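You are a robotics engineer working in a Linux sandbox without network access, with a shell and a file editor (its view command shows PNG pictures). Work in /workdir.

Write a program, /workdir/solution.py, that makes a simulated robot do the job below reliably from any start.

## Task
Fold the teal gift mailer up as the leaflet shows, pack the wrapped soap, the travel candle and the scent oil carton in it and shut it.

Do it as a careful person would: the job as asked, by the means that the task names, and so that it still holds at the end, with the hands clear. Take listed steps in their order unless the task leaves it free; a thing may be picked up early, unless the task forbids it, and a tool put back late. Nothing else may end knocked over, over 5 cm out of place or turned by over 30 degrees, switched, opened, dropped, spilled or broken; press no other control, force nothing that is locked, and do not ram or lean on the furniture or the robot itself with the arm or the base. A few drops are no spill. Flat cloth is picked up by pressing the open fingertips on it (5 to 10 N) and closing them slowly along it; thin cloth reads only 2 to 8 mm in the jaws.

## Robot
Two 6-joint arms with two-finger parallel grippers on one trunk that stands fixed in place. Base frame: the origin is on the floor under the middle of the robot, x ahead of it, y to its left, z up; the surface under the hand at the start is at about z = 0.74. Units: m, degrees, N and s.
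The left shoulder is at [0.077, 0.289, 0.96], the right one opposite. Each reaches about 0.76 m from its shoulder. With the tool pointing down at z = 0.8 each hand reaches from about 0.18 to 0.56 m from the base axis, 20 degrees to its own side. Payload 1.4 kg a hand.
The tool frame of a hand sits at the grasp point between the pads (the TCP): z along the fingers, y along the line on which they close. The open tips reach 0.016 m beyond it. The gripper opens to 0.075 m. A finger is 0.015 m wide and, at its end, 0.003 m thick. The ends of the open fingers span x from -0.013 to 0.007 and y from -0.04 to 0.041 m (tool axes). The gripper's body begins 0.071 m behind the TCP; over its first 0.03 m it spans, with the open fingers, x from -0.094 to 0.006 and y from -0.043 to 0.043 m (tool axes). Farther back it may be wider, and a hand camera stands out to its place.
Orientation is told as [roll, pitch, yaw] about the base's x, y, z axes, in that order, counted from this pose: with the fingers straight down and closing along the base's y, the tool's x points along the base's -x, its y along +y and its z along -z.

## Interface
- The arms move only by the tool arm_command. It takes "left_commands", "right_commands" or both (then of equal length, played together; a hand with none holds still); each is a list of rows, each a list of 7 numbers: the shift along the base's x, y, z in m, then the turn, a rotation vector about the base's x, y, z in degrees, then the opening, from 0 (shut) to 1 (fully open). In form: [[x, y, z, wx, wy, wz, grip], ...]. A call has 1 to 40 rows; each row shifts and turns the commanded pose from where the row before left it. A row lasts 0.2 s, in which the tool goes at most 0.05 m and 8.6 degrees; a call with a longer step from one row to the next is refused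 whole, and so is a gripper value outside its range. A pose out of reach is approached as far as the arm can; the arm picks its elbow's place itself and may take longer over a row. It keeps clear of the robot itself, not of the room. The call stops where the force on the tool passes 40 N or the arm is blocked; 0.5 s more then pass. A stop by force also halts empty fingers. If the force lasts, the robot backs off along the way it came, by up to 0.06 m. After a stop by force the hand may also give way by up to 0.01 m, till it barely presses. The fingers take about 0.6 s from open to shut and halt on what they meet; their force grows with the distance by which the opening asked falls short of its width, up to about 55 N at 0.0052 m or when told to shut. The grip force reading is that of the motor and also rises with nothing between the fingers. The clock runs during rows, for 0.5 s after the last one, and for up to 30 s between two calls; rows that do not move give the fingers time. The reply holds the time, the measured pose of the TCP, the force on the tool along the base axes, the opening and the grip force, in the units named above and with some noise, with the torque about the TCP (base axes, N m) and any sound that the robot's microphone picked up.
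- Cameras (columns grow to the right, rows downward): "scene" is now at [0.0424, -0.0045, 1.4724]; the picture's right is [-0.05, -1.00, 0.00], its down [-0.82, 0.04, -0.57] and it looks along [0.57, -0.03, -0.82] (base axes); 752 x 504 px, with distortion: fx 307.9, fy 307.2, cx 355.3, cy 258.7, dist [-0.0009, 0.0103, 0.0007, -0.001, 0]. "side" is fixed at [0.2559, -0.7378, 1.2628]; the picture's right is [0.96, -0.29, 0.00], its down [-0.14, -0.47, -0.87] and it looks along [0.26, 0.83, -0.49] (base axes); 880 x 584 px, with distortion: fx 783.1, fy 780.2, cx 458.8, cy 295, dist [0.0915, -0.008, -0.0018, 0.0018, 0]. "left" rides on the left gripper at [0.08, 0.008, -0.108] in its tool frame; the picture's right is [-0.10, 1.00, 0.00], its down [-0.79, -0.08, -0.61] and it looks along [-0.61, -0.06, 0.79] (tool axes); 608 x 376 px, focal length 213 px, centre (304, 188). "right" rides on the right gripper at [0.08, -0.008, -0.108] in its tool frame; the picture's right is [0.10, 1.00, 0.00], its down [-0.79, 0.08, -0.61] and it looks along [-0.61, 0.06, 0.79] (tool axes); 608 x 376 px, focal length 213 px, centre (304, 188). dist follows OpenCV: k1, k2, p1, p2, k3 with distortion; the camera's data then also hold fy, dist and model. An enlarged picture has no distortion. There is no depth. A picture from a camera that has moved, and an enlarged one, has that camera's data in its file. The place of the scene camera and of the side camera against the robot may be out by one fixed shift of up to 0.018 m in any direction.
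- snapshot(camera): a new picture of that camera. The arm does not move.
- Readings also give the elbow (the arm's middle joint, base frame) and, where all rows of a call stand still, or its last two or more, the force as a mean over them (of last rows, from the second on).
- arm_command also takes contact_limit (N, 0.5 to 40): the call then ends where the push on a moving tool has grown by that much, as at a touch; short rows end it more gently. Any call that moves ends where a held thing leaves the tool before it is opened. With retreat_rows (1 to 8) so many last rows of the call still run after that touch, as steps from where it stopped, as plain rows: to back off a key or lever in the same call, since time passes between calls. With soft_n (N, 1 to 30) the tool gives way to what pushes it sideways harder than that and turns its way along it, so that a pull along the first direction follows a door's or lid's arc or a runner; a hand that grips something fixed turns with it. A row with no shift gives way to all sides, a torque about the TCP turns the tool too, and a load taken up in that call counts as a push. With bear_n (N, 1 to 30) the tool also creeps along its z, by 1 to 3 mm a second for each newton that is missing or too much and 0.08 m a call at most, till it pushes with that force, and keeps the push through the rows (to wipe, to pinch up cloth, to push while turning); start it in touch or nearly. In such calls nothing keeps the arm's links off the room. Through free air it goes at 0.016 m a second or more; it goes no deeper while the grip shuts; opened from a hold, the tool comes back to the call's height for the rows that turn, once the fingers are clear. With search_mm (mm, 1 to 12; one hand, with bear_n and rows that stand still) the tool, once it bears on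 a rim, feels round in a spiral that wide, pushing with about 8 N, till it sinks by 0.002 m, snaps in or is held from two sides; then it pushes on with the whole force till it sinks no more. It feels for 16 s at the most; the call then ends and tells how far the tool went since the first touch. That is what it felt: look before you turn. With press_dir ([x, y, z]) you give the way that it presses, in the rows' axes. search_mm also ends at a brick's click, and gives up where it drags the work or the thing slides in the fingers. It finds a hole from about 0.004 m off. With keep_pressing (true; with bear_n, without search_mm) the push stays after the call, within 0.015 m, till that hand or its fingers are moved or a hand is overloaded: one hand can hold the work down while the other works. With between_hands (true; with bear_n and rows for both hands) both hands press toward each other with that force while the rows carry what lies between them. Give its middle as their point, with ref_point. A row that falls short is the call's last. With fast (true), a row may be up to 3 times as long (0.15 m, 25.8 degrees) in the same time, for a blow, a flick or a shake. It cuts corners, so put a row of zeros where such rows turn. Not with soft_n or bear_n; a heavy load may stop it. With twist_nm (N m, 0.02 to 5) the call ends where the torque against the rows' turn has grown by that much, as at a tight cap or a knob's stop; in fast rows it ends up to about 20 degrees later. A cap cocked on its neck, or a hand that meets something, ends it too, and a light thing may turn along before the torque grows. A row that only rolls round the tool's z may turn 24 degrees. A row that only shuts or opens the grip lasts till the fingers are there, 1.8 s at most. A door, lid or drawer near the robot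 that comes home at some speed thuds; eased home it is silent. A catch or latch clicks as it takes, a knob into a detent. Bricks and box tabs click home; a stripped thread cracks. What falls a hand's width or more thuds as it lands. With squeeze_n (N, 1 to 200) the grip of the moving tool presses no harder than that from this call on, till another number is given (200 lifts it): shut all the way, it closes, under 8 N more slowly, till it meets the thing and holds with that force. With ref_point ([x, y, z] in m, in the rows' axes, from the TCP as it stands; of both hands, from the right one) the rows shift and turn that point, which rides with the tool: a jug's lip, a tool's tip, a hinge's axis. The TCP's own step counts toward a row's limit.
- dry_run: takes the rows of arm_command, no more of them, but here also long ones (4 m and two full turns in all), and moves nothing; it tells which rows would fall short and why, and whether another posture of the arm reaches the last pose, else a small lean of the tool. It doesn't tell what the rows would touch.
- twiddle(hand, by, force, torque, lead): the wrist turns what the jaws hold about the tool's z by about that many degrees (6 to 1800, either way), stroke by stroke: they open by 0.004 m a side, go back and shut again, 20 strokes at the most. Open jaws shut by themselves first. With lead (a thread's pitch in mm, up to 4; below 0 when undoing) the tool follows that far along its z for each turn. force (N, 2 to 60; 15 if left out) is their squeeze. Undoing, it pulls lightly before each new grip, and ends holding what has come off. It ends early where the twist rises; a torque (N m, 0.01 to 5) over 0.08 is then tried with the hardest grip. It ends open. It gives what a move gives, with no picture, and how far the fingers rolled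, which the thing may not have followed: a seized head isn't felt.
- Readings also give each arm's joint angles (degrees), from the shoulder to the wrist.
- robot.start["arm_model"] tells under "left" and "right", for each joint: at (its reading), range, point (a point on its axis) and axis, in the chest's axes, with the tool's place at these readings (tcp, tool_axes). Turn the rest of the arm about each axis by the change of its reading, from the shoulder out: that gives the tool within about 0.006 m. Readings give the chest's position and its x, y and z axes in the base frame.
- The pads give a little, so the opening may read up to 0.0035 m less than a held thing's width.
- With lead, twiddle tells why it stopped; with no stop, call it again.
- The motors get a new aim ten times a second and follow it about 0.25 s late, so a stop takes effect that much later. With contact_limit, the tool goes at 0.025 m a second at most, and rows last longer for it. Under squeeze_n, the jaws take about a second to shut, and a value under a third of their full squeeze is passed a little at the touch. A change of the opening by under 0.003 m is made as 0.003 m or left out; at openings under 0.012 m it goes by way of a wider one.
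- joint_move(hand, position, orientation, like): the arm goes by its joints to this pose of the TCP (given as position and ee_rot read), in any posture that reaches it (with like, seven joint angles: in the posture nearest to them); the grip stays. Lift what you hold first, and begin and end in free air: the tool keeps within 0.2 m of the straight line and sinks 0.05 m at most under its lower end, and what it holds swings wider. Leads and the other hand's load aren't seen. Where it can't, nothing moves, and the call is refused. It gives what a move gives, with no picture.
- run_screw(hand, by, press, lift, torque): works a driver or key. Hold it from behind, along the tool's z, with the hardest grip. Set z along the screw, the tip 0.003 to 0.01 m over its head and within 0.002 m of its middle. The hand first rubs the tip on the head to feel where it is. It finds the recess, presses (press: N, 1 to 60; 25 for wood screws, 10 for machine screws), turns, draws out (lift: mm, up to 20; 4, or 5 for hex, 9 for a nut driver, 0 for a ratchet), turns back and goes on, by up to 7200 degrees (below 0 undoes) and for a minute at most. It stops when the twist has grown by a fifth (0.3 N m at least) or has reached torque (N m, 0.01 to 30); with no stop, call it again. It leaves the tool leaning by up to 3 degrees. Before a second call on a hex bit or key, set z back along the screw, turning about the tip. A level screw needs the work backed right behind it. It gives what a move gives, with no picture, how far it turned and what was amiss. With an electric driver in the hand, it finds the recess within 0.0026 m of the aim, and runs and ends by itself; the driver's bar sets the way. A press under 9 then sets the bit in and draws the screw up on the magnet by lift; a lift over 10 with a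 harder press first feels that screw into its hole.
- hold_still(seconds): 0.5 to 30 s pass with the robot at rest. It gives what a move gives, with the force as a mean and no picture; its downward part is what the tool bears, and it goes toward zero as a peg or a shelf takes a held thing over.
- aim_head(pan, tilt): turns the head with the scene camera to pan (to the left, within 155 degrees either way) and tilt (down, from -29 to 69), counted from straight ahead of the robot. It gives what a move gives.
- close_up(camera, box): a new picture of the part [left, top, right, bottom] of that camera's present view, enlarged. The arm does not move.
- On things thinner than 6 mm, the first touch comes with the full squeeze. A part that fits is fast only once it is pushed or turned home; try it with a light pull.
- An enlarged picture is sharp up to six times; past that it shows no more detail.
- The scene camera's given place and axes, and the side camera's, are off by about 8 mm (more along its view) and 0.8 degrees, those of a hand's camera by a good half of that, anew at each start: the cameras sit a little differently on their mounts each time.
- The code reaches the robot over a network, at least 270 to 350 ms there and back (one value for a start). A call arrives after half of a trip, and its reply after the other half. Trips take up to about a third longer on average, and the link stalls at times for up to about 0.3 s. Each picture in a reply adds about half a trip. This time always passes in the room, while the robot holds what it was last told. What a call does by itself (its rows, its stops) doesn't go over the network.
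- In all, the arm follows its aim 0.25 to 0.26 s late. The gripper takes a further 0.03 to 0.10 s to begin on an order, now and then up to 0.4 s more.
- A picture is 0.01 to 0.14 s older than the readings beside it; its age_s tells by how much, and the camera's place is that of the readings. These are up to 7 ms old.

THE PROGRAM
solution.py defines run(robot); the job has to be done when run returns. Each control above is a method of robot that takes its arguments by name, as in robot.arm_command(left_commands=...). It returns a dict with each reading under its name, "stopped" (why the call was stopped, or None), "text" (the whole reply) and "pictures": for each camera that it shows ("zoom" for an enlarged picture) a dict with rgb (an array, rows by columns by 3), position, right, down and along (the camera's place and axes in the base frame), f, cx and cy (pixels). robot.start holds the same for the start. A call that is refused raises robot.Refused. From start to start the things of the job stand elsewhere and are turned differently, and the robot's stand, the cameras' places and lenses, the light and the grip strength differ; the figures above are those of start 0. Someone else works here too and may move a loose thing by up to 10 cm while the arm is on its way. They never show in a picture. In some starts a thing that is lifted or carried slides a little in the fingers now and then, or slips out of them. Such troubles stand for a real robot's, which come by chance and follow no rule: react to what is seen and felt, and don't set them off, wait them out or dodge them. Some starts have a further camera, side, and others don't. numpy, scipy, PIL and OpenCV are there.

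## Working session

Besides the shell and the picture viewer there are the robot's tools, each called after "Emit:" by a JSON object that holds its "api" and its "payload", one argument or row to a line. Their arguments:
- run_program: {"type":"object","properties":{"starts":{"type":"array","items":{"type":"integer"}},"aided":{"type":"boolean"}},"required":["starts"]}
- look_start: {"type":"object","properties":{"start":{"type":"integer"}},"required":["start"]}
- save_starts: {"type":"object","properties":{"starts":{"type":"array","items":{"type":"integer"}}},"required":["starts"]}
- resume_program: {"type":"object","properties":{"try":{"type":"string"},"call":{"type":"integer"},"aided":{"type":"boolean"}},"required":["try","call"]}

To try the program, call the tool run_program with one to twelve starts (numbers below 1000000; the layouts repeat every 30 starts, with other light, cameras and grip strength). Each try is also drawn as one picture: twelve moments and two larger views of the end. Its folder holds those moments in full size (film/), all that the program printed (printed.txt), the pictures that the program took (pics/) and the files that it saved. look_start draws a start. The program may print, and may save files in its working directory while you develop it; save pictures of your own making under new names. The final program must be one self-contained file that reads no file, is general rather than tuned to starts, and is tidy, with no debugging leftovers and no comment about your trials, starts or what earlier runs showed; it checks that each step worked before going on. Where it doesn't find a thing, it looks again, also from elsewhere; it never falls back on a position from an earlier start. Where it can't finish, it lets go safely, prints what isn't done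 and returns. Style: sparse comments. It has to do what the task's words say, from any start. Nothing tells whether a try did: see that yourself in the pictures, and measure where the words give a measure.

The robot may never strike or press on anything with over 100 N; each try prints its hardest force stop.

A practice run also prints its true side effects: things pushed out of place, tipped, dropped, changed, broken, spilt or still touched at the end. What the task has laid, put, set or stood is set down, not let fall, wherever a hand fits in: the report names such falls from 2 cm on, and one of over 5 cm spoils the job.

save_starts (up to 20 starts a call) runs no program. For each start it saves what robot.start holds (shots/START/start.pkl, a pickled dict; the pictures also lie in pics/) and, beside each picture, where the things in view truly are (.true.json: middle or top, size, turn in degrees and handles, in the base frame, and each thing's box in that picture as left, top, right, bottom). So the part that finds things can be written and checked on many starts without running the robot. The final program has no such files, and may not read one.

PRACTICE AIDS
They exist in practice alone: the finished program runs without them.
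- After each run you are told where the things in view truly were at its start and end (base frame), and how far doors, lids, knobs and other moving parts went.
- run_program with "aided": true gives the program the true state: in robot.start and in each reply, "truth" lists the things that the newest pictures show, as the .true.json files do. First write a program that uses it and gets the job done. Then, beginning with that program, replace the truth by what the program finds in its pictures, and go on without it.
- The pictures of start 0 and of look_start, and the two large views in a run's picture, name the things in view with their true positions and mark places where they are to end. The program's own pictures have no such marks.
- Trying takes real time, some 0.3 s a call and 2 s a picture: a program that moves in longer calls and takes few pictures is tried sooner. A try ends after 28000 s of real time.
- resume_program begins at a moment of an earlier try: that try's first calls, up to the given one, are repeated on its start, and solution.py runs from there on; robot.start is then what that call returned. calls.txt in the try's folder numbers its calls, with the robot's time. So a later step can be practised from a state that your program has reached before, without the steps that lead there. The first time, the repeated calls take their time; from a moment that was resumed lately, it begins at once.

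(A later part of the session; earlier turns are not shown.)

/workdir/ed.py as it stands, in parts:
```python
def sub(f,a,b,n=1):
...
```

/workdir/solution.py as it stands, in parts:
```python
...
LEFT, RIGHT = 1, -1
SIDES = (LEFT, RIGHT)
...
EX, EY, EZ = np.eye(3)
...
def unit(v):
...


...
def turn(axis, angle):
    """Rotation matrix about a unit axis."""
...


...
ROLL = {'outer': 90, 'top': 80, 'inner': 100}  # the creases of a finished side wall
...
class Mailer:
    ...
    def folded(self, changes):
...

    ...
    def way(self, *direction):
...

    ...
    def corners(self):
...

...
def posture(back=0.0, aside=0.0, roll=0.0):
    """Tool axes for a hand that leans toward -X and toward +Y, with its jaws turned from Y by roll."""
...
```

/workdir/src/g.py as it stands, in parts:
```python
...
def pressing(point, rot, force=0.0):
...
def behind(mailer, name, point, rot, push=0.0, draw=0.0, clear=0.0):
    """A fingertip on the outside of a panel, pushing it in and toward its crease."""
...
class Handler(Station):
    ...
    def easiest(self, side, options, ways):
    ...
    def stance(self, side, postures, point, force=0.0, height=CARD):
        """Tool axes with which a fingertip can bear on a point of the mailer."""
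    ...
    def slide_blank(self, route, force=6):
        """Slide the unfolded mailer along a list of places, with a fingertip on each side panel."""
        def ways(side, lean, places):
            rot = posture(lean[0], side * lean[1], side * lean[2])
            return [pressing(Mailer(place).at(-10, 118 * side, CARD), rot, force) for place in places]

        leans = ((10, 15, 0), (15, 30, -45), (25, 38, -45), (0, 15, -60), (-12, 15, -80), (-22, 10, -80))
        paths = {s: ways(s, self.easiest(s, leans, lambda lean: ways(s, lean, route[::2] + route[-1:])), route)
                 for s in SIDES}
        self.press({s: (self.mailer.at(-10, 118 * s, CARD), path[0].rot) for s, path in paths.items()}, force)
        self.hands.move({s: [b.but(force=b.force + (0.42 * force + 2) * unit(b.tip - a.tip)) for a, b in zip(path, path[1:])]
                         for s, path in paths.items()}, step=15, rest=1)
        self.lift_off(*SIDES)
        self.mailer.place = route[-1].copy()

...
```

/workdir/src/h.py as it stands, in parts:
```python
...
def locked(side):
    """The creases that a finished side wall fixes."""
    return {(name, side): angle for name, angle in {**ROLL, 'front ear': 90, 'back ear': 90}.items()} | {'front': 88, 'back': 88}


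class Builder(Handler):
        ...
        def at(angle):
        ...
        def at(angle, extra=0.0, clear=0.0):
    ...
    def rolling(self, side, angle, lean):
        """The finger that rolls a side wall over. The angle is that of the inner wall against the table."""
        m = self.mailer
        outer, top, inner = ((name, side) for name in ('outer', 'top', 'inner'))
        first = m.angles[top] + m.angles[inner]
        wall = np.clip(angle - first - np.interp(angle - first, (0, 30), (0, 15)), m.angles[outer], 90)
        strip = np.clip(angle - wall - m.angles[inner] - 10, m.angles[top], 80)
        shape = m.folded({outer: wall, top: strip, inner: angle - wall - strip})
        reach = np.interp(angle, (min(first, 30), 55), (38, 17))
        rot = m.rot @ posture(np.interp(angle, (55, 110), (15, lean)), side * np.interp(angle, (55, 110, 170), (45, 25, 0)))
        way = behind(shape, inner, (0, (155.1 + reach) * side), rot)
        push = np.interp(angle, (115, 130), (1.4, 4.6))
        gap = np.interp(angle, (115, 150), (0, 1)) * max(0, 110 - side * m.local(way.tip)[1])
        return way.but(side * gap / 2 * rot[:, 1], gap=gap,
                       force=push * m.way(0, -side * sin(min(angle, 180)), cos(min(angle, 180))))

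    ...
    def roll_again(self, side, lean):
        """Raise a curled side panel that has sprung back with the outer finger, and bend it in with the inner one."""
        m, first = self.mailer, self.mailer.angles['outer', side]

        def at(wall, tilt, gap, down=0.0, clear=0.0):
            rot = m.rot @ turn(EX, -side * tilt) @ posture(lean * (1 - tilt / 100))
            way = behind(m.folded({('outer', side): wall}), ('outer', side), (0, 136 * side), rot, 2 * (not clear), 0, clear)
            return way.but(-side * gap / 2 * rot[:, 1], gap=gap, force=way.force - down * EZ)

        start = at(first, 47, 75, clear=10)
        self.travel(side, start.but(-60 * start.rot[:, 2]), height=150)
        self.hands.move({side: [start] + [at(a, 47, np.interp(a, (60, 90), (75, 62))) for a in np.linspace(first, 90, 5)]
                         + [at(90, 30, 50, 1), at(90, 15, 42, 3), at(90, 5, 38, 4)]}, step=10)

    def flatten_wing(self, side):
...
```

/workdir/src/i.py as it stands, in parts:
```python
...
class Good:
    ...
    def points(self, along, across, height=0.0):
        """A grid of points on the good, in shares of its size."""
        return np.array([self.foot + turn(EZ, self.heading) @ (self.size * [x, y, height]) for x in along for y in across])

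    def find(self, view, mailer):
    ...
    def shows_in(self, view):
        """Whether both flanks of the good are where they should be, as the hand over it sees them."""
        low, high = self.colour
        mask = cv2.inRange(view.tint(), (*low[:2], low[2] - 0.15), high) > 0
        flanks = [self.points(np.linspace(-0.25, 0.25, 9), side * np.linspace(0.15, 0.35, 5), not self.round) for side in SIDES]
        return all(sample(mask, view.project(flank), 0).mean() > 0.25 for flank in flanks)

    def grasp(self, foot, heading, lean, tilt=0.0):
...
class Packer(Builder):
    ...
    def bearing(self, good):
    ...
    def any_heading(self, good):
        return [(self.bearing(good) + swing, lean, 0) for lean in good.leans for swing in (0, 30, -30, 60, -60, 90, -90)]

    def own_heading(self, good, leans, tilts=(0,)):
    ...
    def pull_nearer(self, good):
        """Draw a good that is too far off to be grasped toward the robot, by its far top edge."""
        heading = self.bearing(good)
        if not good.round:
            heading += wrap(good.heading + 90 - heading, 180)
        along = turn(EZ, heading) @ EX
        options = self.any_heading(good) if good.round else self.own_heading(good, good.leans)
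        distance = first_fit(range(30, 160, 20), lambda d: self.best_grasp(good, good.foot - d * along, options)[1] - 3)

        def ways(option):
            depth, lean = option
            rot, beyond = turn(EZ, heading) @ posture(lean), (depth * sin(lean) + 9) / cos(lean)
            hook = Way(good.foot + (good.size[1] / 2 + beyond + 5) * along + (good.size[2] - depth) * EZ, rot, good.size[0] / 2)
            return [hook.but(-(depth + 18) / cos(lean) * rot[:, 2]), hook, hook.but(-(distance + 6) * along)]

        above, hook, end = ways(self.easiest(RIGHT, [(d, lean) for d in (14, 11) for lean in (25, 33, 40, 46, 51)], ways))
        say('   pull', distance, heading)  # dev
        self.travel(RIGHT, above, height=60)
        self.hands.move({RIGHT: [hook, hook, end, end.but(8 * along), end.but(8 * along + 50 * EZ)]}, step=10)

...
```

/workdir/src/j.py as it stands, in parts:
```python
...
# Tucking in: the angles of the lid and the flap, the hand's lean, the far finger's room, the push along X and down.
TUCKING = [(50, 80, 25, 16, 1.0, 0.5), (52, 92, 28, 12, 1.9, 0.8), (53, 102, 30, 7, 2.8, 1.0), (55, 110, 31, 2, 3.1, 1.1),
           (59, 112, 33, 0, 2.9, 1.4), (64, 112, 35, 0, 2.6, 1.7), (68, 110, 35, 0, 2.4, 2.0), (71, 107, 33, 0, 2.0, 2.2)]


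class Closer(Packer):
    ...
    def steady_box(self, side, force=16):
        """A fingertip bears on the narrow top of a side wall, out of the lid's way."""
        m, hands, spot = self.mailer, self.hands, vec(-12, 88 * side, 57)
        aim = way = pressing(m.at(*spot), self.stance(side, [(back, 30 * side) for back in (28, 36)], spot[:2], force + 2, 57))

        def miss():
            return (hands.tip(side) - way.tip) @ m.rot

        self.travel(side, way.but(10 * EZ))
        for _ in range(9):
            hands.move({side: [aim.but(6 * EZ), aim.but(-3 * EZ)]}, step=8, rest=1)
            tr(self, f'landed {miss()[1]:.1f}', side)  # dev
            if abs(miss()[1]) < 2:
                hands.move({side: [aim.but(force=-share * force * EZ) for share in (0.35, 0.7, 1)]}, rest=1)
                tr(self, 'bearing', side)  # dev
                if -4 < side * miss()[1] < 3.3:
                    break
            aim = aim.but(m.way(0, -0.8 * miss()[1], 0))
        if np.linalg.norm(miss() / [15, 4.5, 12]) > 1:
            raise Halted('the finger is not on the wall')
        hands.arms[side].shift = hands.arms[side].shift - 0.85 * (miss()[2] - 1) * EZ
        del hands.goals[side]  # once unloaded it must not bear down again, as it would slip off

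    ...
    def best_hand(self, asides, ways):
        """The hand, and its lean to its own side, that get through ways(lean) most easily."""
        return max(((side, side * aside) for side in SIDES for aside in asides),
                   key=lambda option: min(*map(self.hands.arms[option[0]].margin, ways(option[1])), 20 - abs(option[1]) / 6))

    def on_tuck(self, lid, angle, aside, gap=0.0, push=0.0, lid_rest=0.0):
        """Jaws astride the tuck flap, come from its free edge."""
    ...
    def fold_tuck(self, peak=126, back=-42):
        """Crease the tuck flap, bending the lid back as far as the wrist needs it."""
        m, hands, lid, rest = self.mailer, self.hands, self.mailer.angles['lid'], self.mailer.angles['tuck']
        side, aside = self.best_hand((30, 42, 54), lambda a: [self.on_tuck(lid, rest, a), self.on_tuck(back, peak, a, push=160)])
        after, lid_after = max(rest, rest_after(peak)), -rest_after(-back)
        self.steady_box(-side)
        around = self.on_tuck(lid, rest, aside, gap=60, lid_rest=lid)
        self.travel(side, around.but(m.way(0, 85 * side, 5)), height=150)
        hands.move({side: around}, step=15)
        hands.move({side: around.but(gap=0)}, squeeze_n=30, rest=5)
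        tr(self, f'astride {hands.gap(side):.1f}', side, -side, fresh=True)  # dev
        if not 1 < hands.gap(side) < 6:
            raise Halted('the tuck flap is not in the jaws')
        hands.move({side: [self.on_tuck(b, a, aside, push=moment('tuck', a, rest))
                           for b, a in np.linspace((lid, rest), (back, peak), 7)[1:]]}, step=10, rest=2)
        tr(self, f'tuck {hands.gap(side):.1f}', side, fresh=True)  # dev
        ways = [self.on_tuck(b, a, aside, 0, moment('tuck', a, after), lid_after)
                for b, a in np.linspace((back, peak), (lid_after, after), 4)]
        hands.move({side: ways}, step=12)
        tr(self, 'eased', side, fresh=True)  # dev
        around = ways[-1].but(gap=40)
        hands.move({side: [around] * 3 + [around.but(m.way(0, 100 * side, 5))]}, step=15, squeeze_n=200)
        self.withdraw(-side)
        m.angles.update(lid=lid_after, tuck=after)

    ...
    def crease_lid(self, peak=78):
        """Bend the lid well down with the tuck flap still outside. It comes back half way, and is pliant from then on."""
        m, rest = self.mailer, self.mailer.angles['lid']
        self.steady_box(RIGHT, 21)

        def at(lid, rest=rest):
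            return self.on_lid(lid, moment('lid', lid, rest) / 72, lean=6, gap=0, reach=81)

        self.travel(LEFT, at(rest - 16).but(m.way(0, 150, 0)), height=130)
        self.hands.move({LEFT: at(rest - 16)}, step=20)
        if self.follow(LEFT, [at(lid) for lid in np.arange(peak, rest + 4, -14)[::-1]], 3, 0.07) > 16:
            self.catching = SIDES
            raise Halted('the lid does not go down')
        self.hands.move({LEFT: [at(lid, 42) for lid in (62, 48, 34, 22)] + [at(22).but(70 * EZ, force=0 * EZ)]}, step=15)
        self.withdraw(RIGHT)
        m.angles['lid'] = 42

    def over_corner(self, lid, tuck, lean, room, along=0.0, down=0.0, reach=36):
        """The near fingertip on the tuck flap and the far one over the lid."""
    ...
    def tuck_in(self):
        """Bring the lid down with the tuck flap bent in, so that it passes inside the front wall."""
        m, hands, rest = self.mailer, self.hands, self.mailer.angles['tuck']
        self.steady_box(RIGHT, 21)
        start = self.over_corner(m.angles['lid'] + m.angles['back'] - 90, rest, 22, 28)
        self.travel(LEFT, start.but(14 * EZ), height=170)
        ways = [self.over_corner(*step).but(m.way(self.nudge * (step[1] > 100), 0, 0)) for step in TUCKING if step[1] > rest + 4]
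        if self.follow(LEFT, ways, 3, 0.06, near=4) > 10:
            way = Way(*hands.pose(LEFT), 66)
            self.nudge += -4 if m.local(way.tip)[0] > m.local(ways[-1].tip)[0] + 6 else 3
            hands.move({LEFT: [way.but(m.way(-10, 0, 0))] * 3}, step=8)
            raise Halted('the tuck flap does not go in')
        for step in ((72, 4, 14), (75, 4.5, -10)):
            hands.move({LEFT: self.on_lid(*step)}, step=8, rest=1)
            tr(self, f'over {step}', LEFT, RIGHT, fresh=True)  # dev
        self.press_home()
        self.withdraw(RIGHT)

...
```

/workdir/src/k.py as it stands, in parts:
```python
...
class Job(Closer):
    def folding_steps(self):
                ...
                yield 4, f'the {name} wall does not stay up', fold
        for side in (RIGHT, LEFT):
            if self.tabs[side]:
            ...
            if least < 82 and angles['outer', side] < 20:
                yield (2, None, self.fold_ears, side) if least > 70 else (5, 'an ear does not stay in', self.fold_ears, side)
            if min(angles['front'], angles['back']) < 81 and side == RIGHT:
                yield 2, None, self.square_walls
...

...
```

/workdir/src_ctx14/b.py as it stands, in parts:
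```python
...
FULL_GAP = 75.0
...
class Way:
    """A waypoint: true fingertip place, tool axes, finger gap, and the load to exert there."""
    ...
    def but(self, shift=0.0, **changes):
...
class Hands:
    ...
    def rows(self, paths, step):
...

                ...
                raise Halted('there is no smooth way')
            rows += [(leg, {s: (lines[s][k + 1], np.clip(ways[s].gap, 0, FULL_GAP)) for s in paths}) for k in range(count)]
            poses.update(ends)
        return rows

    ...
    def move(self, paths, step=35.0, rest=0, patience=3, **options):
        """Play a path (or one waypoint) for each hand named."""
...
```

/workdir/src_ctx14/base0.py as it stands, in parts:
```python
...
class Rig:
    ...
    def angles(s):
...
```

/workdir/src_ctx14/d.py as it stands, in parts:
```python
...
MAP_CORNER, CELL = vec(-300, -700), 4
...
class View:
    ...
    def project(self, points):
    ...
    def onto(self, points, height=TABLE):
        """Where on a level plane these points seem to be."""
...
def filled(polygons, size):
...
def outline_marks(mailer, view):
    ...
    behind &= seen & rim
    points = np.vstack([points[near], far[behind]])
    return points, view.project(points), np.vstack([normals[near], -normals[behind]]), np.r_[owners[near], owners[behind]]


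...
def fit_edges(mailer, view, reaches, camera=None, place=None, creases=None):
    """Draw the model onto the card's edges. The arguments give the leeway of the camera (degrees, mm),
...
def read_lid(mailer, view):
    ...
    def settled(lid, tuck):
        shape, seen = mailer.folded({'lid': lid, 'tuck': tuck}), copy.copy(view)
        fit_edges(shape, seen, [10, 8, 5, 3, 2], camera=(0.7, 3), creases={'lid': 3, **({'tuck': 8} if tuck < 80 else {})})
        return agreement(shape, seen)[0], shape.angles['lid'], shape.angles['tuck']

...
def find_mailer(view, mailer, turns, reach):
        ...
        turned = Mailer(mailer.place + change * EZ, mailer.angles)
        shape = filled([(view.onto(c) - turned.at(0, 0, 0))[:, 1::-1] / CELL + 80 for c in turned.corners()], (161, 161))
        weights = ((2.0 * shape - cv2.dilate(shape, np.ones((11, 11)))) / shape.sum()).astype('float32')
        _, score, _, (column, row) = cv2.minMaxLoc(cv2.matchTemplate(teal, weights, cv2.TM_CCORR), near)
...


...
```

```bash
cd /workdir && python3 - <<'E'
from ed import *
sub('b.py',"""            rows += [(leg, {s: (lines[s][k + 1], np.clip(ways[s].gap, 0, FULL_GAP)) for s in paths}) for k in range(count)]
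""","""            rows += [(leg, {s: (lines[s][k + 1], np.clip(ways[s].gap, 0, FULL_GAP)) for s in paths})
                     for k in range(count)]
""")
sub('d.py',"""    points = np.vstack([points[near], far[behind]])
    return points, view.project(points), np.vstack([normals[near], -normals[behind]]), np.r_[owners[near], owners[behind]]
""","""    points, normals = np.vstack([points[near], far[behind]]), np.vstack([normals[near], -normals[behind]])
    return points, view.project(points), normals, np.r_[owners[near], owners[behind]]
""")
sub('d.py',"""        fit_edges(shape, seen, [10, 8, 5, 3, 2], camera=(0.7, 3), creases={'lid': 3, **({'tuck': 8} if tuck < 80 else {})})
""","""        creases = {'lid': 3, 'tuck': 8} if tuck < 80 else {'lid': 3}
        fit_edges(shape, seen, [10, 8, 5, 3, 2], camera=(0.7, 3), creases=creases)
""")
sub('d.py',"""        shape = filled([(view.onto(c) - turned.at(0, 0, 0))[:, 1::-1] / CELL + 80 for c in turned.corners()], (161, 161))
""","""        outlines = [(view.onto(c) - turned.at(0, 0, 0))[:, 1::-1] / CELL + 80 for c in turned.corners()]
        shape = filled(outlines, (161, 161))
""")
sub('g.py',"""        self.hands.move({s: [b.but(force=b.force + (0.42 * force + 2) * unit(b.tip - a.tip)) for a, b in zip(path, path[1:])]
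""","""        drag = 0.42 * force + 2
        self.hands.move({s: [b.but(force=b.force + drag * unit(b.tip - a.tip)) for a, b in zip(path, path[1:])]
""")
sub('h.py',"""    return {(name, side): angle for name, angle in {**ROLL, 'front ear': 90, 'back ear': 90}.items()} | {'front': 88, 'back': 88}
""","""    own = {**ROLL, 'front ear': 90, 'back ear': 90}
    return {'front': 88, 'back': 88, **{(name, side): angle for name, angle in own.items()}}
""")
sub('h.py',"""        rot = m.rot @ posture(np.interp(angle, (55, 110), (15, lean)), side * np.interp(angle, (55, 110, 170), (45, 25, 0)))
""","""        rot = m.rot @ posture(np.interp(angle, (55, 110), (15, lean)),
                              side * np.interp(angle, (55, 110, 170), (45, 25, 0)))
""")
sub('h.py',"""        m, first = self.mailer, self.mailer.angles['outer', side]
""","""        m, name = self.mailer, ('outer', side)
        first = m.angles[name]
""")
sub('h.py',"""behind(m.folded({('outer', side): wall}), ('outer', side), (0, 136 * side)""","""behind(m.folded({name: wall}), name, (0, 136 * side)""")
sub('h.py',"""        self.hands.move({side: [start] + [at(a, 47, np.interp(a, (60, 90), (75, 62))) for a in np.linspace(first, 90, 5)]
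                         + [at(90, 30, 50, 1), at(90, 15, 42, 3), at(90, 5, 38, 4)]}, step=10)
""","""        rising = [at(a, 47, np.interp(a, (60, 90), (75, 62))) for a in np.linspace(first, 90, 5)]
        self.hands.move({side: [start, *rising, at(90, 30, 50, 1), at(90, 15, 42, 3), at(90, 5, 38, 4)]}, step=10)
""")
sub('i.py',"""        return np.array([self.foot + turn(EZ, self.heading) @ (self.size * [x, y, height]) for x in along for y in across])
""","""        rot = turn(EZ, self.heading)
        return np.array([self.foot + rot @ (self.size * [x, y, height]) for x in along for y in across])
""")
sub('i.py',"""        flanks = [self.points(np.linspace(-0.25, 0.25, 9), side * np.linspace(0.15, 0.35, 5), not self.round) for side in SIDES]
""","""        flanks = [self.points(np.linspace(-0.25, 0.25, 9), side * np.linspace(0.15, 0.35, 5), not self.round)
                  for side in SIDES]
""")
sub('i.py',"""        return [(self.bearing(good) + swing, lean, 0) for lean in good.leans for swing in (0, 30, -30, 60, -60, 90, -90)]
""","""        swings = (0, 30, -30, 60, -60, 90, -90)
        return [(self.bearing(good) + swing, lean, 0) for lean in good.leans for swing in swings]
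""")
sub('i.py',"""            hook = Way(good.foot + (good.size[1] / 2 + beyond + 5) * along + (good.size[2] - depth) * EZ, rot, good.size[0] / 2)
""","""            tip = good.foot + (good.size[1] / 2 + beyond + 5) * along + (good.size[2] - depth) * EZ
            hook = Way(tip, rot, good.size[0] / 2)
""")
sub('i.py',"""        above, hook, end = ways(self.easiest(RIGHT, [(d, lean) for d in (14, 11) for lean in (25, 33, 40, 46, 51)], ways))
""","""        hooks = [(depth, lean) for depth in (14, 11) for lean in (25, 33, 40, 46, 51)]
        above, hook, end = ways(self.easiest(RIGHT, hooks, ways))
""")
sub('j.py',"""TUCKING = [(50, 80, 25, 16, 1.0, 0.5), (52, 92, 28, 12, 1.9, 0.8), (53, 102, 30, 7, 2.8, 1.0), (55, 110, 31, 2, 3.1, 1.1),
           (59, 112, 33, 0, 2.9, 1.4), (64, 112, 35, 0, 2.6, 1.7), (68, 110, 35, 0, 2.4, 2.0), (71, 107, 33, 0, 2.0, 2.2)]
""","""TUCKING = [(50, 80, 25, 16, 1.0, 0.5), (52, 92, 28, 12, 1.9, 0.8), (53, 102, 30, 7, 2.8, 1.0),
           (55, 110, 31, 2, 3.1, 1.1), (59, 112, 33, 0, 2.9, 1.4), (64, 112, 35, 0, 2.6, 1.7),
           (68, 110, 35, 0, 2.4, 2.0), (71, 107, 33, 0, 2.0, 2.2)]
""")
sub('j.py',"""        aim = way = pressing(m.at(*spot), self.stance(side, [(back, 30 * side) for back in (28, 36)], spot[:2], force + 2, 57))
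""","""        rot = self.stance(side, [(back, 30 * side) for back in (28, 36)], spot[:2], force + 2, spot[2])
        aim = way = pressing(m.at(*spot), rot)
""")
sub('j.py',"""        return max(((side, side * aside) for side in SIDES for aside in asides),
                   key=lambda option: min(*map(self.hands.arms[option[0]].margin, ways(option[1])), 20 - abs(option[1]) / 6))
""","""        def ease(option):
            side, aside = option
            return min(*map(self.hands.arms[side].margin, ways(aside)), 20 - abs(aside) / 6)

        return max(((side, side * aside) for side in SIDES for aside in asides), key=ease)
""")
sub('j.py',"""        side, aside = self.best_hand((30, 42, 54), lambda a: [self.on_tuck(lid, rest, a), self.on_tuck(back, peak, a, push=160)])
""","""        side, aside = self.best_hand(
            (30, 42, 54), lambda a: [self.on_tuck(lid, rest, a), self.on_tuck(back, peak, a, push=160)])
""")
sub('j.py','''"""Bend the lid well down with the tuck flap still outside. It comes back half way, and is pliant from then on."""''','''"""Bend the lid well down with the tuck flap still outside. It comes back half way, and stays pliant."""''')
sub('j.py',"""        self.hands.move({LEFT: [at(lid, 42) for lid in (62, 48, 34, 22)] + [at(22).but(70 * EZ, force=0 * EZ)]}, step=15)
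""","""        easing = [at(lid, 42) for lid in (62, 48, 34, 22)]
        self.hands.move({LEFT: easing + [at(22).but(70 * EZ, force=0 * EZ)]}, step=15)
""")
sub('j.py',"""        ways = [self.over_corner(*step).but(m.way(self.nudge * (step[1] > 100), 0, 0)) for step in TUCKING if step[1] > rest + 4]
""","""        ways = [self.over_corner(*step).but(m.way(self.nudge * (step[1] > 100), 0, 0))
                for step in TUCKING if step[1] > rest + 4]
""")
sub('k.py',"""                yield (2, None, self.fold_ears, side) if least > 70 else (5, 'an ear does not stay in', self.fold_ears, side)
""","""                most, fault = (2, None) if least > 70 else (5, 'an ear does not stay in')
                yield most, fault, self.fold_ears, side
""")
E
sh fin.sh; awk 'length>120{print FNR": "length}' solution.py; python3 lint.py; cp solution.py final_v1.py; grep -n 'def roll_again' -A16 solution.py
```

```text
final built
attrs only stored set()
1431:    def roll_again(self, side, lean):
1432-        """Raise a curled side panel that has sprung back with the outer finger, and bend it in with the inner one."""
1433-        m, name = self.mailer, ('outer', side)
1434-        first = m.angles[name]
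1435-
1436-        def at(wall, tilt, gap, down=0.0, clear=0.0):
1437-            rot = m.rot @ turn(EX, -side * tilt) @ posture(lean * (1 - tilt / 100))
1438-            way = behind(m.folded({name: wall}), name, (0, 136 * side), rot, 2 * (not clear), 0, clear)
1439-            return way.but(-side * gap / 2 * rot[:, 1], gap=gap, force=way.force - down * EZ)
1440-
1441-        start = at(first, 47, 75, clear=10)
1442-        self.travel(side, start.but(-60 * start.rot[:, 2]), height=150)
1443-        rising = [at(a, 47, np.interp(a, (60, 90), (75, 62))) for a in np.linspace(first, 90, 5)]
1444-        self.hands.move({side: [start, *rising, at(90, 30, 50, 1), at(90, 15, 42, 3), at(90, 5, 38, 4)]}, step=10)
1445-
1446-    def flatten_wing(self, side):
1447-        """Bend a wing back, out of the way of the rising side panel."""
```

Emit:
{"api": "run_program", "payload": {
  "starts": [122,124,125,126,128,132,134,136,140,143,144,145]
}}

```text
start 122: the program ran to its end; ended at 1002 s after 420 calls; force stops 0; side effects: none; picture: runs/086_start122/film.png
truly, at the start (base frame, m): teal gift mailer middle [0.455, 0.201, 0.741], turned -97.0 degrees; wrapped soap middle [0.475, -0.156, 0.759], turned -35.0 degrees; teal gift mailer inside top [0.459, 0.2, 0.743], turned -97.0 degrees; travel candle middle [0.534, -0.087, 0.761], turned -38.0 degrees; scent oil carton middle [0.581, -0.016, 0.761], turned -43.0 degrees; teal gift mailer front wall middle [0.374, 0.211, 0.741], turned to 0.0 degrees (shut 90.0, open 0.0); teal gift mailer right front ear middle [0.361, 0.099, 0.741], turned to -0.0 degrees (shut 90.0, open 0.0); teal gift mailer right outer wall middle [0.439, 0.081, 0.741], turned to -0.0 degrees (shut 90.0, open 0.0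); teal gift mailer left front ear middle [0.39, 0.324, 0.741], turned to -0.0 degrees (shut 90.0, open 0.0); teal gift mailer right wall top middle [0.435, 0.05, 0.741], turned to 0.0 degrees (shut 90.0, open 0.0); teal gift mailer right inner wall middle [0.431, 0.02, 0.741], turned to 0.0 degrees (shut 90.0, open 0.0); teal gift mailer left outer wall middle [0.471, 0.321, 0.741], turned to -0.0 degrees (shut 90.0, open 0.0); teal gift mailer back wall middle [0.536, 0.19, 0.741], turned to -0.0 degrees (shut 90.0, open 0.0); teal gift mailer right back ear middle [0.52, 0.078, 0.741], turned to 0.0 degrees (shut 90.0, open 0.0); teal gift mailer left wall top middle [0.475, 0.351, 0.741], turned to 0.0 degrees (shut 90.0, open 0.0); teal gift mailer left inner wall middle [0.479, 0.381, 0.741], turned to 0.0 degrees (shut 90.0, open 0.0)
truly, at the end (base frame, m): teal gift mailer middle [0.416, 0.092, 0.741], turned -89.0 degrees; wrapped soap middle [0.415, 0.05, 0.753], turned 1.0 degrees; teal gift mailer inside top [0.42, 0.093, 0.743], turned -89.0 degrees; travel candle middle [0.432, 0.106, 0.755], turned -61.0 degrees; scent oil carton middle [0.412, 0.148, 0.755], turned 4.0 degrees; teal gift mailer left wall top middle [0.413, 0.183, 0.796], turned to 93.0 degrees (shut 90.0, open 0.0); teal gift mailer left front ear middle [0.383, 0.182, 0.768], turned to 89.5 degrees (shut 90.0, open 0.0); teal gift mailer left outer wall middle [0.413, 0.186, 0.769], turned to 89.5 degrees (shut 90.0, open 0.0); teal gift mailer left inner wall middle [0.413, 0.179, 0.769], turned to 86.3 degrees (shut 90.0, open 0.0); teal gift mailer left lid wing middle [0.414, 0.174, 0.774], turned to 90.2 degrees (shut 90.0, open 0.0); teal gift mailer left back ear middle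 [0.443, 0.183, 0.767], turned to 89.5 degrees (shut 90.0, open 0.0); teal gift mailer front wall middle [0.361, 0.091, 0.769], turned to 89.3 degrees (shut 90.0, open 0.0); teal gift mailer tuck flap middle [0.364, 0.091, 0.768], turned to 88.1 degrees (shut 90.0, open 0.0); teal gift mailer lid middle [0.416, 0.092, 0.794], turned to 91.4 degrees (shut 90.0, open 0.0); teal gift mailer back wall middle [0.469, 0.094, 0.769], turned to 91.1 degrees (shut 90.0, open 0.0)
truly, parts that move: teal gift mailer front wall turns from 90 (shut) to 0 (open) degrees: 0 at the start, 0 to 152.7 on the way, 89.3 at the end; teal gift mailer right front ear turns from 90 (shut) to 0 (open) degrees: -0 at the start, -46.8 to 166.2 on the way, 89.5 at the end; teal gift mailer right outer wall turns from 90 (shut) to 0 (open) degrees: -0 at the start, -0.1 to 90.5 on the way, 89.5 at the end; teal gift mailer left front ear turns from 90 (shut) to 0 (open) degrees: -0 at the start, -46.8 to 152 on the way, 89.5 at the end; teal gift mailer right wall top turns from 90 (shut) to 0 (open) degrees: 0 at the start, -0.1 to 96 on the way, 93.6 at the end; teal gift mailer right inner wall turns from 90 (shut) to 0 (open) degrees: 0 at the start, 0 to 110.1 on the way, 85.7 at the end; teal gift mailer left outer wall turns from 90 (shut) to 0 (open) degrees: -0 at the start, -0.3 to 90.4 on the way, 89.5 at the end; teal gift mailer back wall turns from 90 (shut) to 0 (open) degrees: -0 at the start, -0.1 to 148.5 on the way, 91.1 at the end
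The mailer is folded, packed and shut.

start 124: the program ran to its end; ended at 1301 s after 602 calls; force stops 0; side effects: none; picture: runs/086_start124/film.png
truly, at the start (base frame, m): teal gift mailer middle [0.416, 0.211, 0.741], turned -66.0 degrees; wrapped soap middle [0.48, -0.061, 0.759], turned -161.0 degrees; teal gift mailer inside top [0.42, 0.212, 0.743], turned -66.0 degrees; travel candle middle [0.502, -0.149, 0.761], turned -164.0 degrees; scent oil carton middle [0.533, -0.228, 0.761], turned -169.0 degrees; teal gift mailer front wall middle [0.342, 0.177, 0.741], turned to 0.0 degrees (shut 90.0, open 0.0); teal gift mailer right front ear middle [0.39, 0.074, 0.741], turned to -0.0 degrees (shut 90.0, open 0.0); teal gift mailer left front ear middle [0.296, 0.281, 0.741], turned to -0.0 degrees (shut 90.0, open 0.0); teal gift mailer right outer wall middle [0.466, 0.1, 0.741], turned to -0.0 degrees (shut 90.0, open 0.0); teal gift mailer right wall top middle [0.479, 0.072, 0.741], turned to 0.0 degrees (shut 90.0, open 0.0); teal gift mailer left outer wall middle [0.366, 0.321, 0.741], turned to -0.0 degrees (shut 90.0, open 0.0); teal gift mailer right inner wall middle [0.491, 0.045, 0.741], turned to 0.0 degrees (shut 90.0, open 0.0); teal gift mailer back wall middle [0.491, 0.244, 0.741], turned to -0.0 degrees (shut 90.0, open 0.0); teal gift mailer left wall top middle [0.354, 0.349, 0.741], turned to 0.0 degrees (shut 90.0, open 0.0); teal gift mailer right back ear middle [0.536, 0.14, 0.741], turned to 0.0 degrees (shut 90.0, open 0.0); teal gift mailer left inner wall middle [0.341, 0.376, 0.741], turned to 0.0 degrees (shut 90.0, open 0.0)
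truly, at the end (base frame, m): teal gift mailer middle [0.455, 0.102, 0.741], turned -92.0 degrees; wrapped soap middle [0.438, 0.065, 0.753], turned 177.0 degrees; teal gift mailer inside top [0.459, 0.101, 0.743], turned -92.0 degrees; travel candle middle [0.468, 0.119, 0.755], turned 176.0 degrees; scent oil carton middle [0.445, 0.157, 0.755], turned -178.0 degrees; teal gift mailer left front ear middle [0.429, 0.193, 0.767], turned to 89.5 degrees (shut 90.0, open 0.0); teal gift mailer left lid wing middle [0.457, 0.183, 0.812], turned to 90.2 degrees (shut 90.0, open 0.0); teal gift mailer left wall top middle [0.459, 0.192, 0.797], turned to 80.2 degrees (shut 90.0, open 0.0); teal gift mailer left outer wall middle [0.459, 0.195, 0.769], turned to 89.6 degrees (shut 90.0, open 0.0); teal gift mailer left inner wall middle [0.459, 0.188, 0.771], turned to 98.9 degrees (shut 90.0, open 0.0); teal gift mailer tuck flap middle [0.401, 0.104, 0.853], turned to 49.9 degrees (shut 90.0, open 0.0); teal gift mailer left back ear middle [0.489, 0.19, 0.767], turned to 89.5 degrees (shut 90.0, open 0.0); teal gift mailer front wall middle [0.402, 0.104, 0.769], turned to 90.6 degrees (shut 90.0, open 0.0); teal gift mailer lid middle [0.466, 0.101, 0.827], turned to 53.1 degrees (shut 90.0, open 0.0); gift goods board middle [0.506, -0.148, 0.744], turned -164.0 degrees
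truly, parts that move: teal gift mailer front wall turns from 90 (shut) to 0 (open) degrees: 0 at the start, 0 to 148.9 on the way, 90.6 at the end; teal gift mailer right front ear turns from 90 (shut) to 0 (open) degrees: -0 at the start, -33 to 167.7 on the way, 89.5 at the end; teal gift mailer left front ear turns from 90 (shut) to 0 (open) degrees: -0 at the start, -33 to 152.3 on the way, 89.5 at the end; teal gift mailer right outer wall turns from 90 (shut) to 0 (open) degrees: -0 at the start, -0.1 to 91.3 on the way, 89.5 at the end; teal gift mailer right wall top turns from 90 (shut) to 0 (open) degrees: 0 at the start, -0.1 to 87.5 on the way, 86.6 at the end; teal gift mailer left outer wall turns from 90 (shut) to 0 (open) degrees: -0 at the start, -0.3 to 90.5 on the way, 89.6 at the end; teal gift mailer right inner wall turns from 90 (shut) to 0 (open) degrees: 0 at the start, 0 to 110.9 on the way, 92.7 at the end; teal gift mailer back wall turns from 90 (shut) to 0 (open) degrees: -0 at the start, -0.1 to 147.8 on the way, 90.8 at the end
Not done: the mailer is not shut (the lid does not shut).

start 125: the program ran to its end; ended at 500 s after 200 calls; force stops 0; side effects: none; picture: runs/086_start125/film.png
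truly, at the start (base frame, m): teal gift mailer middle [0.387, 0.163, 0.741], turned -53.0 degrees; wrapped soap middle [0.411, -0.265, 0.759], turned -11.0 degrees; teal gift mailer inside top [0.39, 0.166, 0.743], turned -53.0 degrees; travel candle middle [0.437, -0.179, 0.761], turned -14.0 degrees; scent oil carton middle [0.451, -0.095, 0.761], turned -19.0 degrees; teal gift mailer front wall middle [0.322, 0.115, 0.741], turned to 0.0 degrees (shut 90.0, open 0.0); teal gift mailer right front ear middle [0.391, 0.024, 0.741], turned to -0.0 degrees (shut 90.0, open 0.0); teal gift mailer left front ear middle [0.255, 0.206, 0.741], turned to -0.0 degrees (shut 90.0, open 0.0); teal gift mailer right outer wall middle [0.46, 0.066, 0.741], turned to -0.0 degrees (shut 90.0, open 0.0); teal gift mailer left outer wall middle [0.315, 0.26, 0.741], turned to -0.0 degrees (shut 90.0, open 0.0); teal gift mailer back wall middle [0.453, 0.212, 0.741], turned to -0.0 degrees (shut 90.0, open 0.0); teal gift mailer right wall top middle [0.478, 0.042, 0.741], turned to 0.0 degrees (shut 90.0, open 0.0); teal gift mailer left wall top middle [0.296, 0.285, 0.741], turned to 0.0 degrees (shut 90.0, open 0.0); teal gift mailer right inner wall middle [0.496, 0.018, 0.741], turned to 0.0 degrees (shut 90.0, open 0.0); teal gift mailer right back ear middle [0.519, 0.121, 0.741], turned to 0.0 degrees (shut 90.0, open 0.0); teal gift mailer left inner wall middle [0.278, 0.309, 0.741], turned to 0.0 degrees (shut 90.0, open 0.0)
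truly, at the end (base frame, m): teal gift mailer middle [0.423, 0.19, 0.742], turned -78.0 degrees; wrapped soap middle [0.411, -0.265, 0.759], turned -11.0 degrees; teal gift mailer inside top [0.427, 0.191, 0.743], turned -78.0 degrees; travel candle middle [0.437, -0.179, 0.761], turned -14.0 degrees; scent oil carton middle [0.451, -0.095, 0.761], turned -19.0 degrees; teal gift mailer left inner wall middle [0.385, 0.368, 0.748], turned to 12.3 degrees (shut 90.0, open 0.0); teal gift mailer left front ear middle [0.332, 0.286, 0.764], turned to -19.6 degrees (shut 90.0, open 0.0); teal gift mailer left wall top middle [0.391, 0.339, 0.742], turned to 0.5 degrees (shut 90.0, open 0.0); teal gift mailer left outer wall middle [0.397, 0.309, 0.742], turned to -0.0 degrees (shut 90.0, open 0.0); teal gift mailer left back ear middle [0.468, 0.316, 0.762], turned to -6.7 degrees (shut 90.0, open 0.0); teal gift mailer left lid wing middle [0.513, 0.314, 0.832], turned to 6.5 degrees (shut 90.0, open 0.0); teal gift mailer front wall middle [0.362, 0.177, 0.768], turned to 73.1 degrees (shut 90.0, open 0.0); gift goods board middle [0.433, -0.178, 0.744], turned -14.0 degrees; teal gift mailer back wall middle [0.491, 0.205, 0.765], turned to 56.2 degrees (shut 90.0, open 0.0); teal gift mailer lid middle [0.535, 0.215, 0.83], turned to -1.9 degrees (shut 90.0, open 0.0); teal gift mailer tuck flap middle [0.579, 0.224, 0.892], turned to -0.0 degrees (shut 90.0, open 0.0)
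truly, parts that move: teal gift mailer front wall turns from 90 (shut) to 0 (open) degrees: 0 at the start, 0 to 149.1 on the way, 73.1 at the end; teal gift mailer right front ear turns from 90 (shut) to 0 (open) degrees: -0 at the start, -34.2 to 166.9 on the way, 86.7 at the end; teal gift mailer left front ear turns from 90 (shut) to 0 (open) degrees: -0 at the start, -34.2 to -0 on the way, -19.6 at the end; teal gift mailer right outer wall turns from 90 (shut) to 0 (open) degrees: -0 at the start, -0.1 to 4.9 on the way, -0 at the end; teal gift mailer left outer wall turns from 90 (shut) to 0 (open) degrees: -0 at the start, -0.3 to 0.4 on the way, -0 at the end; teal gift mailer back wall turns from 90 (shut) to 0 (open) degrees: -0 at the start, -0 to 147.7 on the way, 56.2 at the end; teal gift mailer right wall top turns from 90 (shut) to 0 (open) degrees: 0 at the start, 0 to 3.5 on the way, 1 at the end; teal gift mailer left wall top turns from 90 (shut) to 0 (open) degrees: 0 at the start, 0 to 4.3 on the way, 0.5 at the end
Not done: the mailer is not folded, not packed, not shut (the back wall does not stay up).

start 126: the program ran to its end; ended at 541 s after 202 calls; force stops 0; side effects: none; picture: runs/086_start126/film.png
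truly, at the start (base frame, m): teal gift mailer middle [0.384, 0.332, 0.741], turned -63.0 degrees; wrapped soap middle [0.345, -0.182, 0.759], turned -21.0 degrees; teal gift mailer inside top [0.387, 0.334, 0.743], turned -63.0 degrees; travel candle middle [0.384, -0.101, 0.761], turned -24.0 degrees; scent oil carton middle [0.412, -0.02, 0.761], turned -29.0 degrees; teal gift mailer right front ear middle [0.363, 0.194, 0.741], turned to -0.0 degrees (shut 90.0, open 0.0); teal gift mailer front wall middle [0.311, 0.295, 0.741], turned to 0.0 degrees (shut 90.0, open 0.0); teal gift mailer right outer wall middle [0.438, 0.224, 0.741], turned to -0.0 degrees (shut 90.0, open 0.0); teal gift mailer right wall top middle [0.452, 0.196, 0.741], turned to 0.0 degrees (shut 90.0, open 0.0); teal gift mailer right inner wall middle [0.466, 0.169, 0.741], turned to 0.0 degrees (shut 90.0, open 0.0); teal gift mailer left front ear middle [0.261, 0.397, 0.741], turned to -0.0 degrees (shut 90.0, open 0.0); teal gift mailer right back ear middle [0.506, 0.267, 0.741], turned to 0.0 degrees (shut 90.0, open 0.0); teal gift mailer back wall middle [0.456, 0.369, 0.741], turned to -0.0 degrees (shut 90.0, open 0.0); teal gift mailer left outer wall middle [0.329, 0.44, 0.741], turned to -0.0 degrees (shut 90.0, open 0.0); teal gift mailer left wall top middle [0.315, 0.467, 0.741], turned to 0.0 degrees (shut 90.0, open 0.0); teal gift mailer left back ear middle [0.404, 0.469, 0.741], turned to 0.0 degrees (shut 90.0, open 0.0)
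truly, at the end (base frame, m): teal gift mailer middle [0.417, 0.249, 0.742], turned -75.0 degrees; wrapped soap middle [0.345, -0.182, 0.759], turned -21.0 degrees; teal gift mailer inside top [0.421, 0.25, 0.743], turned -75.0 degrees; travel candle middle [0.384, -0.101, 0.761], turned -24.0 degrees; scent oil carton middle [0.412, -0.02, 0.761], turned -29.0 degrees; teal gift mailer left inner wall middle [0.37, 0.424, 0.748], turned to 14.0 degrees (shut 90.0, open 0.0); teal gift mailer left front ear middle [0.322, 0.34, 0.764], turned to -16.5 degrees (shut 90.0, open 0.0); teal gift mailer left wall top middle [0.377, 0.395, 0.742], turned to 0.4 degrees (shut 90.0, open 0.0); teal gift mailer left lid wing middle [0.467, 0.368, 0.847], turned to 11.1 degrees (shut 90.0, open 0.0); teal gift mailer left outer wall middle [0.385, 0.366, 0.741], turned to -0.0 degrees (shut 90.0, open 0.0); teal gift mailer left back ear middle [0.453, 0.375, 0.765], turned to -15.7 degrees (shut 90.0, open 0.0); teal gift mailer front wall middle [0.357, 0.233, 0.767], turned to 72.6 degrees (shut 90.0, open 0.0); teal gift mailer lid middle [0.497, 0.27, 0.845], turned to 0.6 degrees (shut 90.0, open 0.0); teal gift mailer tuck flap middle [0.517, 0.276, 0.918], turned to -0.0 degrees (shut 90.0, open 0.0); teal gift mailer back wall middle [0.476, 0.265, 0.768], turned to 73.8 degrees (shut 90.0, open 0.0); gift goods board middle [0.381, -0.099, 0.744], turned -24.0 degrees
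truly, parts that move: teal gift mailer right front ear turns from 90 (shut) to 0 (open) degrees: -0 at the start, -32 to 168.9 on the way, 84.8 at the end; teal gift mailer front wall turns from 90 (shut) to 0 (open) degrees: 0 at the start, 0 to 148.5 on the way, 72.6 at the end; teal gift mailer right outer wall turns from 90 (shut) to 0 (open) degrees: -0 at the start, -0.1 to 4.9 on the way, 0 at the end; teal gift mailer right wall top turns from 90 (shut) to 0 (open) degrees: 0 at the start, 0 to 6.9 on the way, 0.7 at the end; teal gift mailer right inner wall turns from 90 (shut) to 0 (open) degrees: 0 at the start, 0 to 33.2 on the way, 11.5 at the end; teal gift mailer left front ear turns from 90 (shut) to 0 (open) degrees: -0 at the start, -32 to -0 on the way, -16.5 at the end; teal gift mailer right back ear turns from 90 (shut) to 0 (open) degrees: 0 at the start, -32.8 to 0.7 on the way, -16.2 at the end; teal gift mailer back wall turns from 90 (shut) to 0 (open) degrees: -0 at the start, -0 to 150.5 on the way, 73.8 at the end
Not done: the mailer is not folded, not packed, not shut (an ear does not stay in).

start 128: the program ran to its end; ended at 1004 s after 367 calls; force stops 0; side effects: none; picture: runs/086_start128/film.png
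truly, at the start (base frame, m): teal gift mailer middle [0.454, 0.151, 0.741], turned -71.0 degrees; wrapped soap middle [0.524, -0.142, 0.759], turned -63.0 degrees; teal gift mailer inside top [0.458, 0.152, 0.743], turned -71.0 degrees; travel candle middle [0.607, -0.108, 0.761], turned -66.0 degrees; scent oil carton middle [0.682, -0.067, 0.761], turned -71.0 degrees; teal gift mailer left front ear middle [0.34, 0.231, 0.741], turned to -0.0 degrees (shut 90.0, open 0.0); teal gift mailer front wall middle [0.377, 0.124, 0.741], turned to 0.0 degrees (shut 90.0, open 0.0); teal gift mailer left outer wall middle [0.414, 0.265, 0.741], turned to -0.0 degrees (shut 90.0, open 0.0); teal gift mailer left wall top middle [0.403, 0.294, 0.741], turned to 0.0 degrees (shut 90.0, open 0.0); teal gift mailer left inner wall middle [0.393, 0.323, 0.741], turned to 0.0 degrees (shut 90.0, open 0.0); teal gift mailer left back ear middle [0.492, 0.285, 0.741], turned to 0.0 degrees (shut 90.0, open 0.0); teal gift mailer back wall middle [0.531, 0.178, 0.741], turned to -0.0 degrees (shut 90.0, open 0.0); teal gift mailer right front ear middle [0.416, 0.017, 0.741], turned to -0.0 degrees (shut 90.0, open 0.0); teal gift mailer right outer wall middle [0.494, 0.037, 0.741], turned to -0.0 degrees (shut 90.0, open 0.0); teal gift mailer right wall top middle [0.505, 0.008, 0.741], turned to 0.0 degrees (shut 90.0, open 0.0); teal gift mailer right back ear middle [0.567, 0.071, 0.741], turned to 0.0 degrees (shut 90.0, open 0.0)
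truly, at the end (base frame, m): teal gift mailer middle [0.425, 0.088, 0.741], turned -89.0 degrees; wrapped soap middle [0.524, -0.142, 0.759], turned -63.0 degrees; teal gift mailer inside top [0.429, 0.088, 0.743], turned -89.0 degrees; travel candle middle [0.607, -0.108, 0.761], turned -66.0 degrees; scent oil carton middle [0.682, -0.067, 0.761], turned -71.0 degrees; teal gift mailer left front ear middle [0.393, 0.177, 0.768], turned to 89.5 degrees (shut 90.0, open 0.0); teal gift mailer left wall top middle [0.423, 0.178, 0.796], turned to 91.7 degrees (shut 90.0, open 0.0); teal gift mailer left lid wing middle [0.479, 0.191, 0.85], turned to -2.3 degrees (shut 90.0, open 0.0); teal gift mailer left outer wall middle [0.423, 0.182, 0.769], turned to 89.5 degrees (shut 90.0, open 0.0); teal gift mailer left inner wall middle [0.424, 0.174, 0.769], turned to 87.5 degrees (shut 90.0, open 0.0); teal gift mailer left back ear middle [0.454, 0.179, 0.768], turned to 89.5 degrees (shut 90.0, open 0.0); teal gift mailer front wall middle [0.371, 0.087, 0.769], turned to 89.4 degrees (shut 90.0, open 0.0); teal gift mailer tuck flap middle [0.482, 0.089, 0.925], turned to -0.0 degrees (shut 90.0, open 0.0); teal gift mailer lid middle [0.481, 0.089, 0.849], turned to -0.8 degrees (shut 90.0, open 0.0); teal gift mailer back wall middle [0.479, 0.089, 0.769], turned to 89.7 degrees (shut 90.0, open 0.0)
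truly, parts that move: teal gift mailer left front ear turns from 90 (shut) to 0 (open) degrees: -0 at the start, -45.5 to 152.7 on the way, 89.5 at the end; teal gift mailer front wall turns from 90 (shut) to 0 (open) degrees: 0 at the start, 0 to 152.3 on the way, 89.4 at the end; teal gift mailer left outer wall turns from 90 (shut) to 0 (open) degrees: -0 at the start, -0.4 to 90.5 on the way, 89.5 at the end; teal gift mailer left wall top turns from 90 (shut) to 0 (open) degrees: 0 at the start, 0 to 98.2 on the way, 91.7 at the end; teal gift mailer left inner wall turns from 90 (shut) to 0 (open) degrees: 0 at the start, 0 to 107.1 on the way, 87.5 at the end; teal gift mailer left back ear turns from 90 (shut) to 0 (open) degrees: 0 at the start, -26.4 to 171 on the way, 89.5 at the end; teal gift mailer back wall turns from 90 (shut) to 0 (open) degrees: -0 at the start, -0 to 148.7 on the way, 89.7 at the end; teal gift mailer right front ear turns from 90 (shut) to 0 (open) degrees: -0 at the start, -45.5 to 167.8 on the way, 89.5 at the end
Not done: the mailer is not folded, not packed, not shut (a side wall does not lock).

start 132: the program ran to its end; ended at 1067 s after 446 calls; force stops 0; side effects: none; picture: runs/086_start132/film.png
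truly, at the start (base frame, m): teal gift mailer middle [0.502, 0.259, 0.741], turned -84.0 degrees; wrapped soap middle [0.529, -0.028, 0.759], turned -139.0 degrees; teal gift mailer inside top [0.506, 0.259, 0.743], turned -84.0 degrees; travel candle middle [0.581, -0.102, 0.761], turned -142.0 degrees; scent oil carton middle [0.639, -0.164, 0.761], turned -147.0 degrees; teal gift mailer front wall middle [0.421, 0.251, 0.741], turned to 0.0 degrees (shut 90.0, open 0.0); teal gift mailer right front ear middle [0.433, 0.138, 0.741], turned to -0.0 degrees (shut 90.0, open 0.0); teal gift mailer left front ear middle [0.412, 0.364, 0.741], turned to -0.0 degrees (shut 90.0, open 0.0); teal gift mailer right outer wall middle [0.514, 0.138, 0.741], turned to -0.0 degrees (shut 90.0, open 0.0); teal gift mailer right wall top middle [0.517, 0.108, 0.741], turned to 0.0 degrees (shut 90.0, open 0.0); teal gift mailer right inner wall middle [0.52, 0.077, 0.741], turned to 0.0 degrees (shut 90.0, open 0.0); teal gift mailer left outer wall middle [0.491, 0.379, 0.741], turned to -0.0 degrees (shut 90.0, open 0.0); teal gift mailer back wall middle [0.584, 0.267, 0.741], turned to -0.0 degrees (shut 90.0, open 0.0); teal gift mailer right back ear middle [0.593, 0.153, 0.741], turned to 0.0 degrees (shut 90.0, open 0.0); teal gift mailer left wall top middle [0.488, 0.41, 0.741], turned to 0.0 degrees (shut 90.0, open 0.0); teal gift mailer left inner wall middle [0.485, 0.44, 0.741], turned to 0.0 degrees (shut 90.0, open 0.0)
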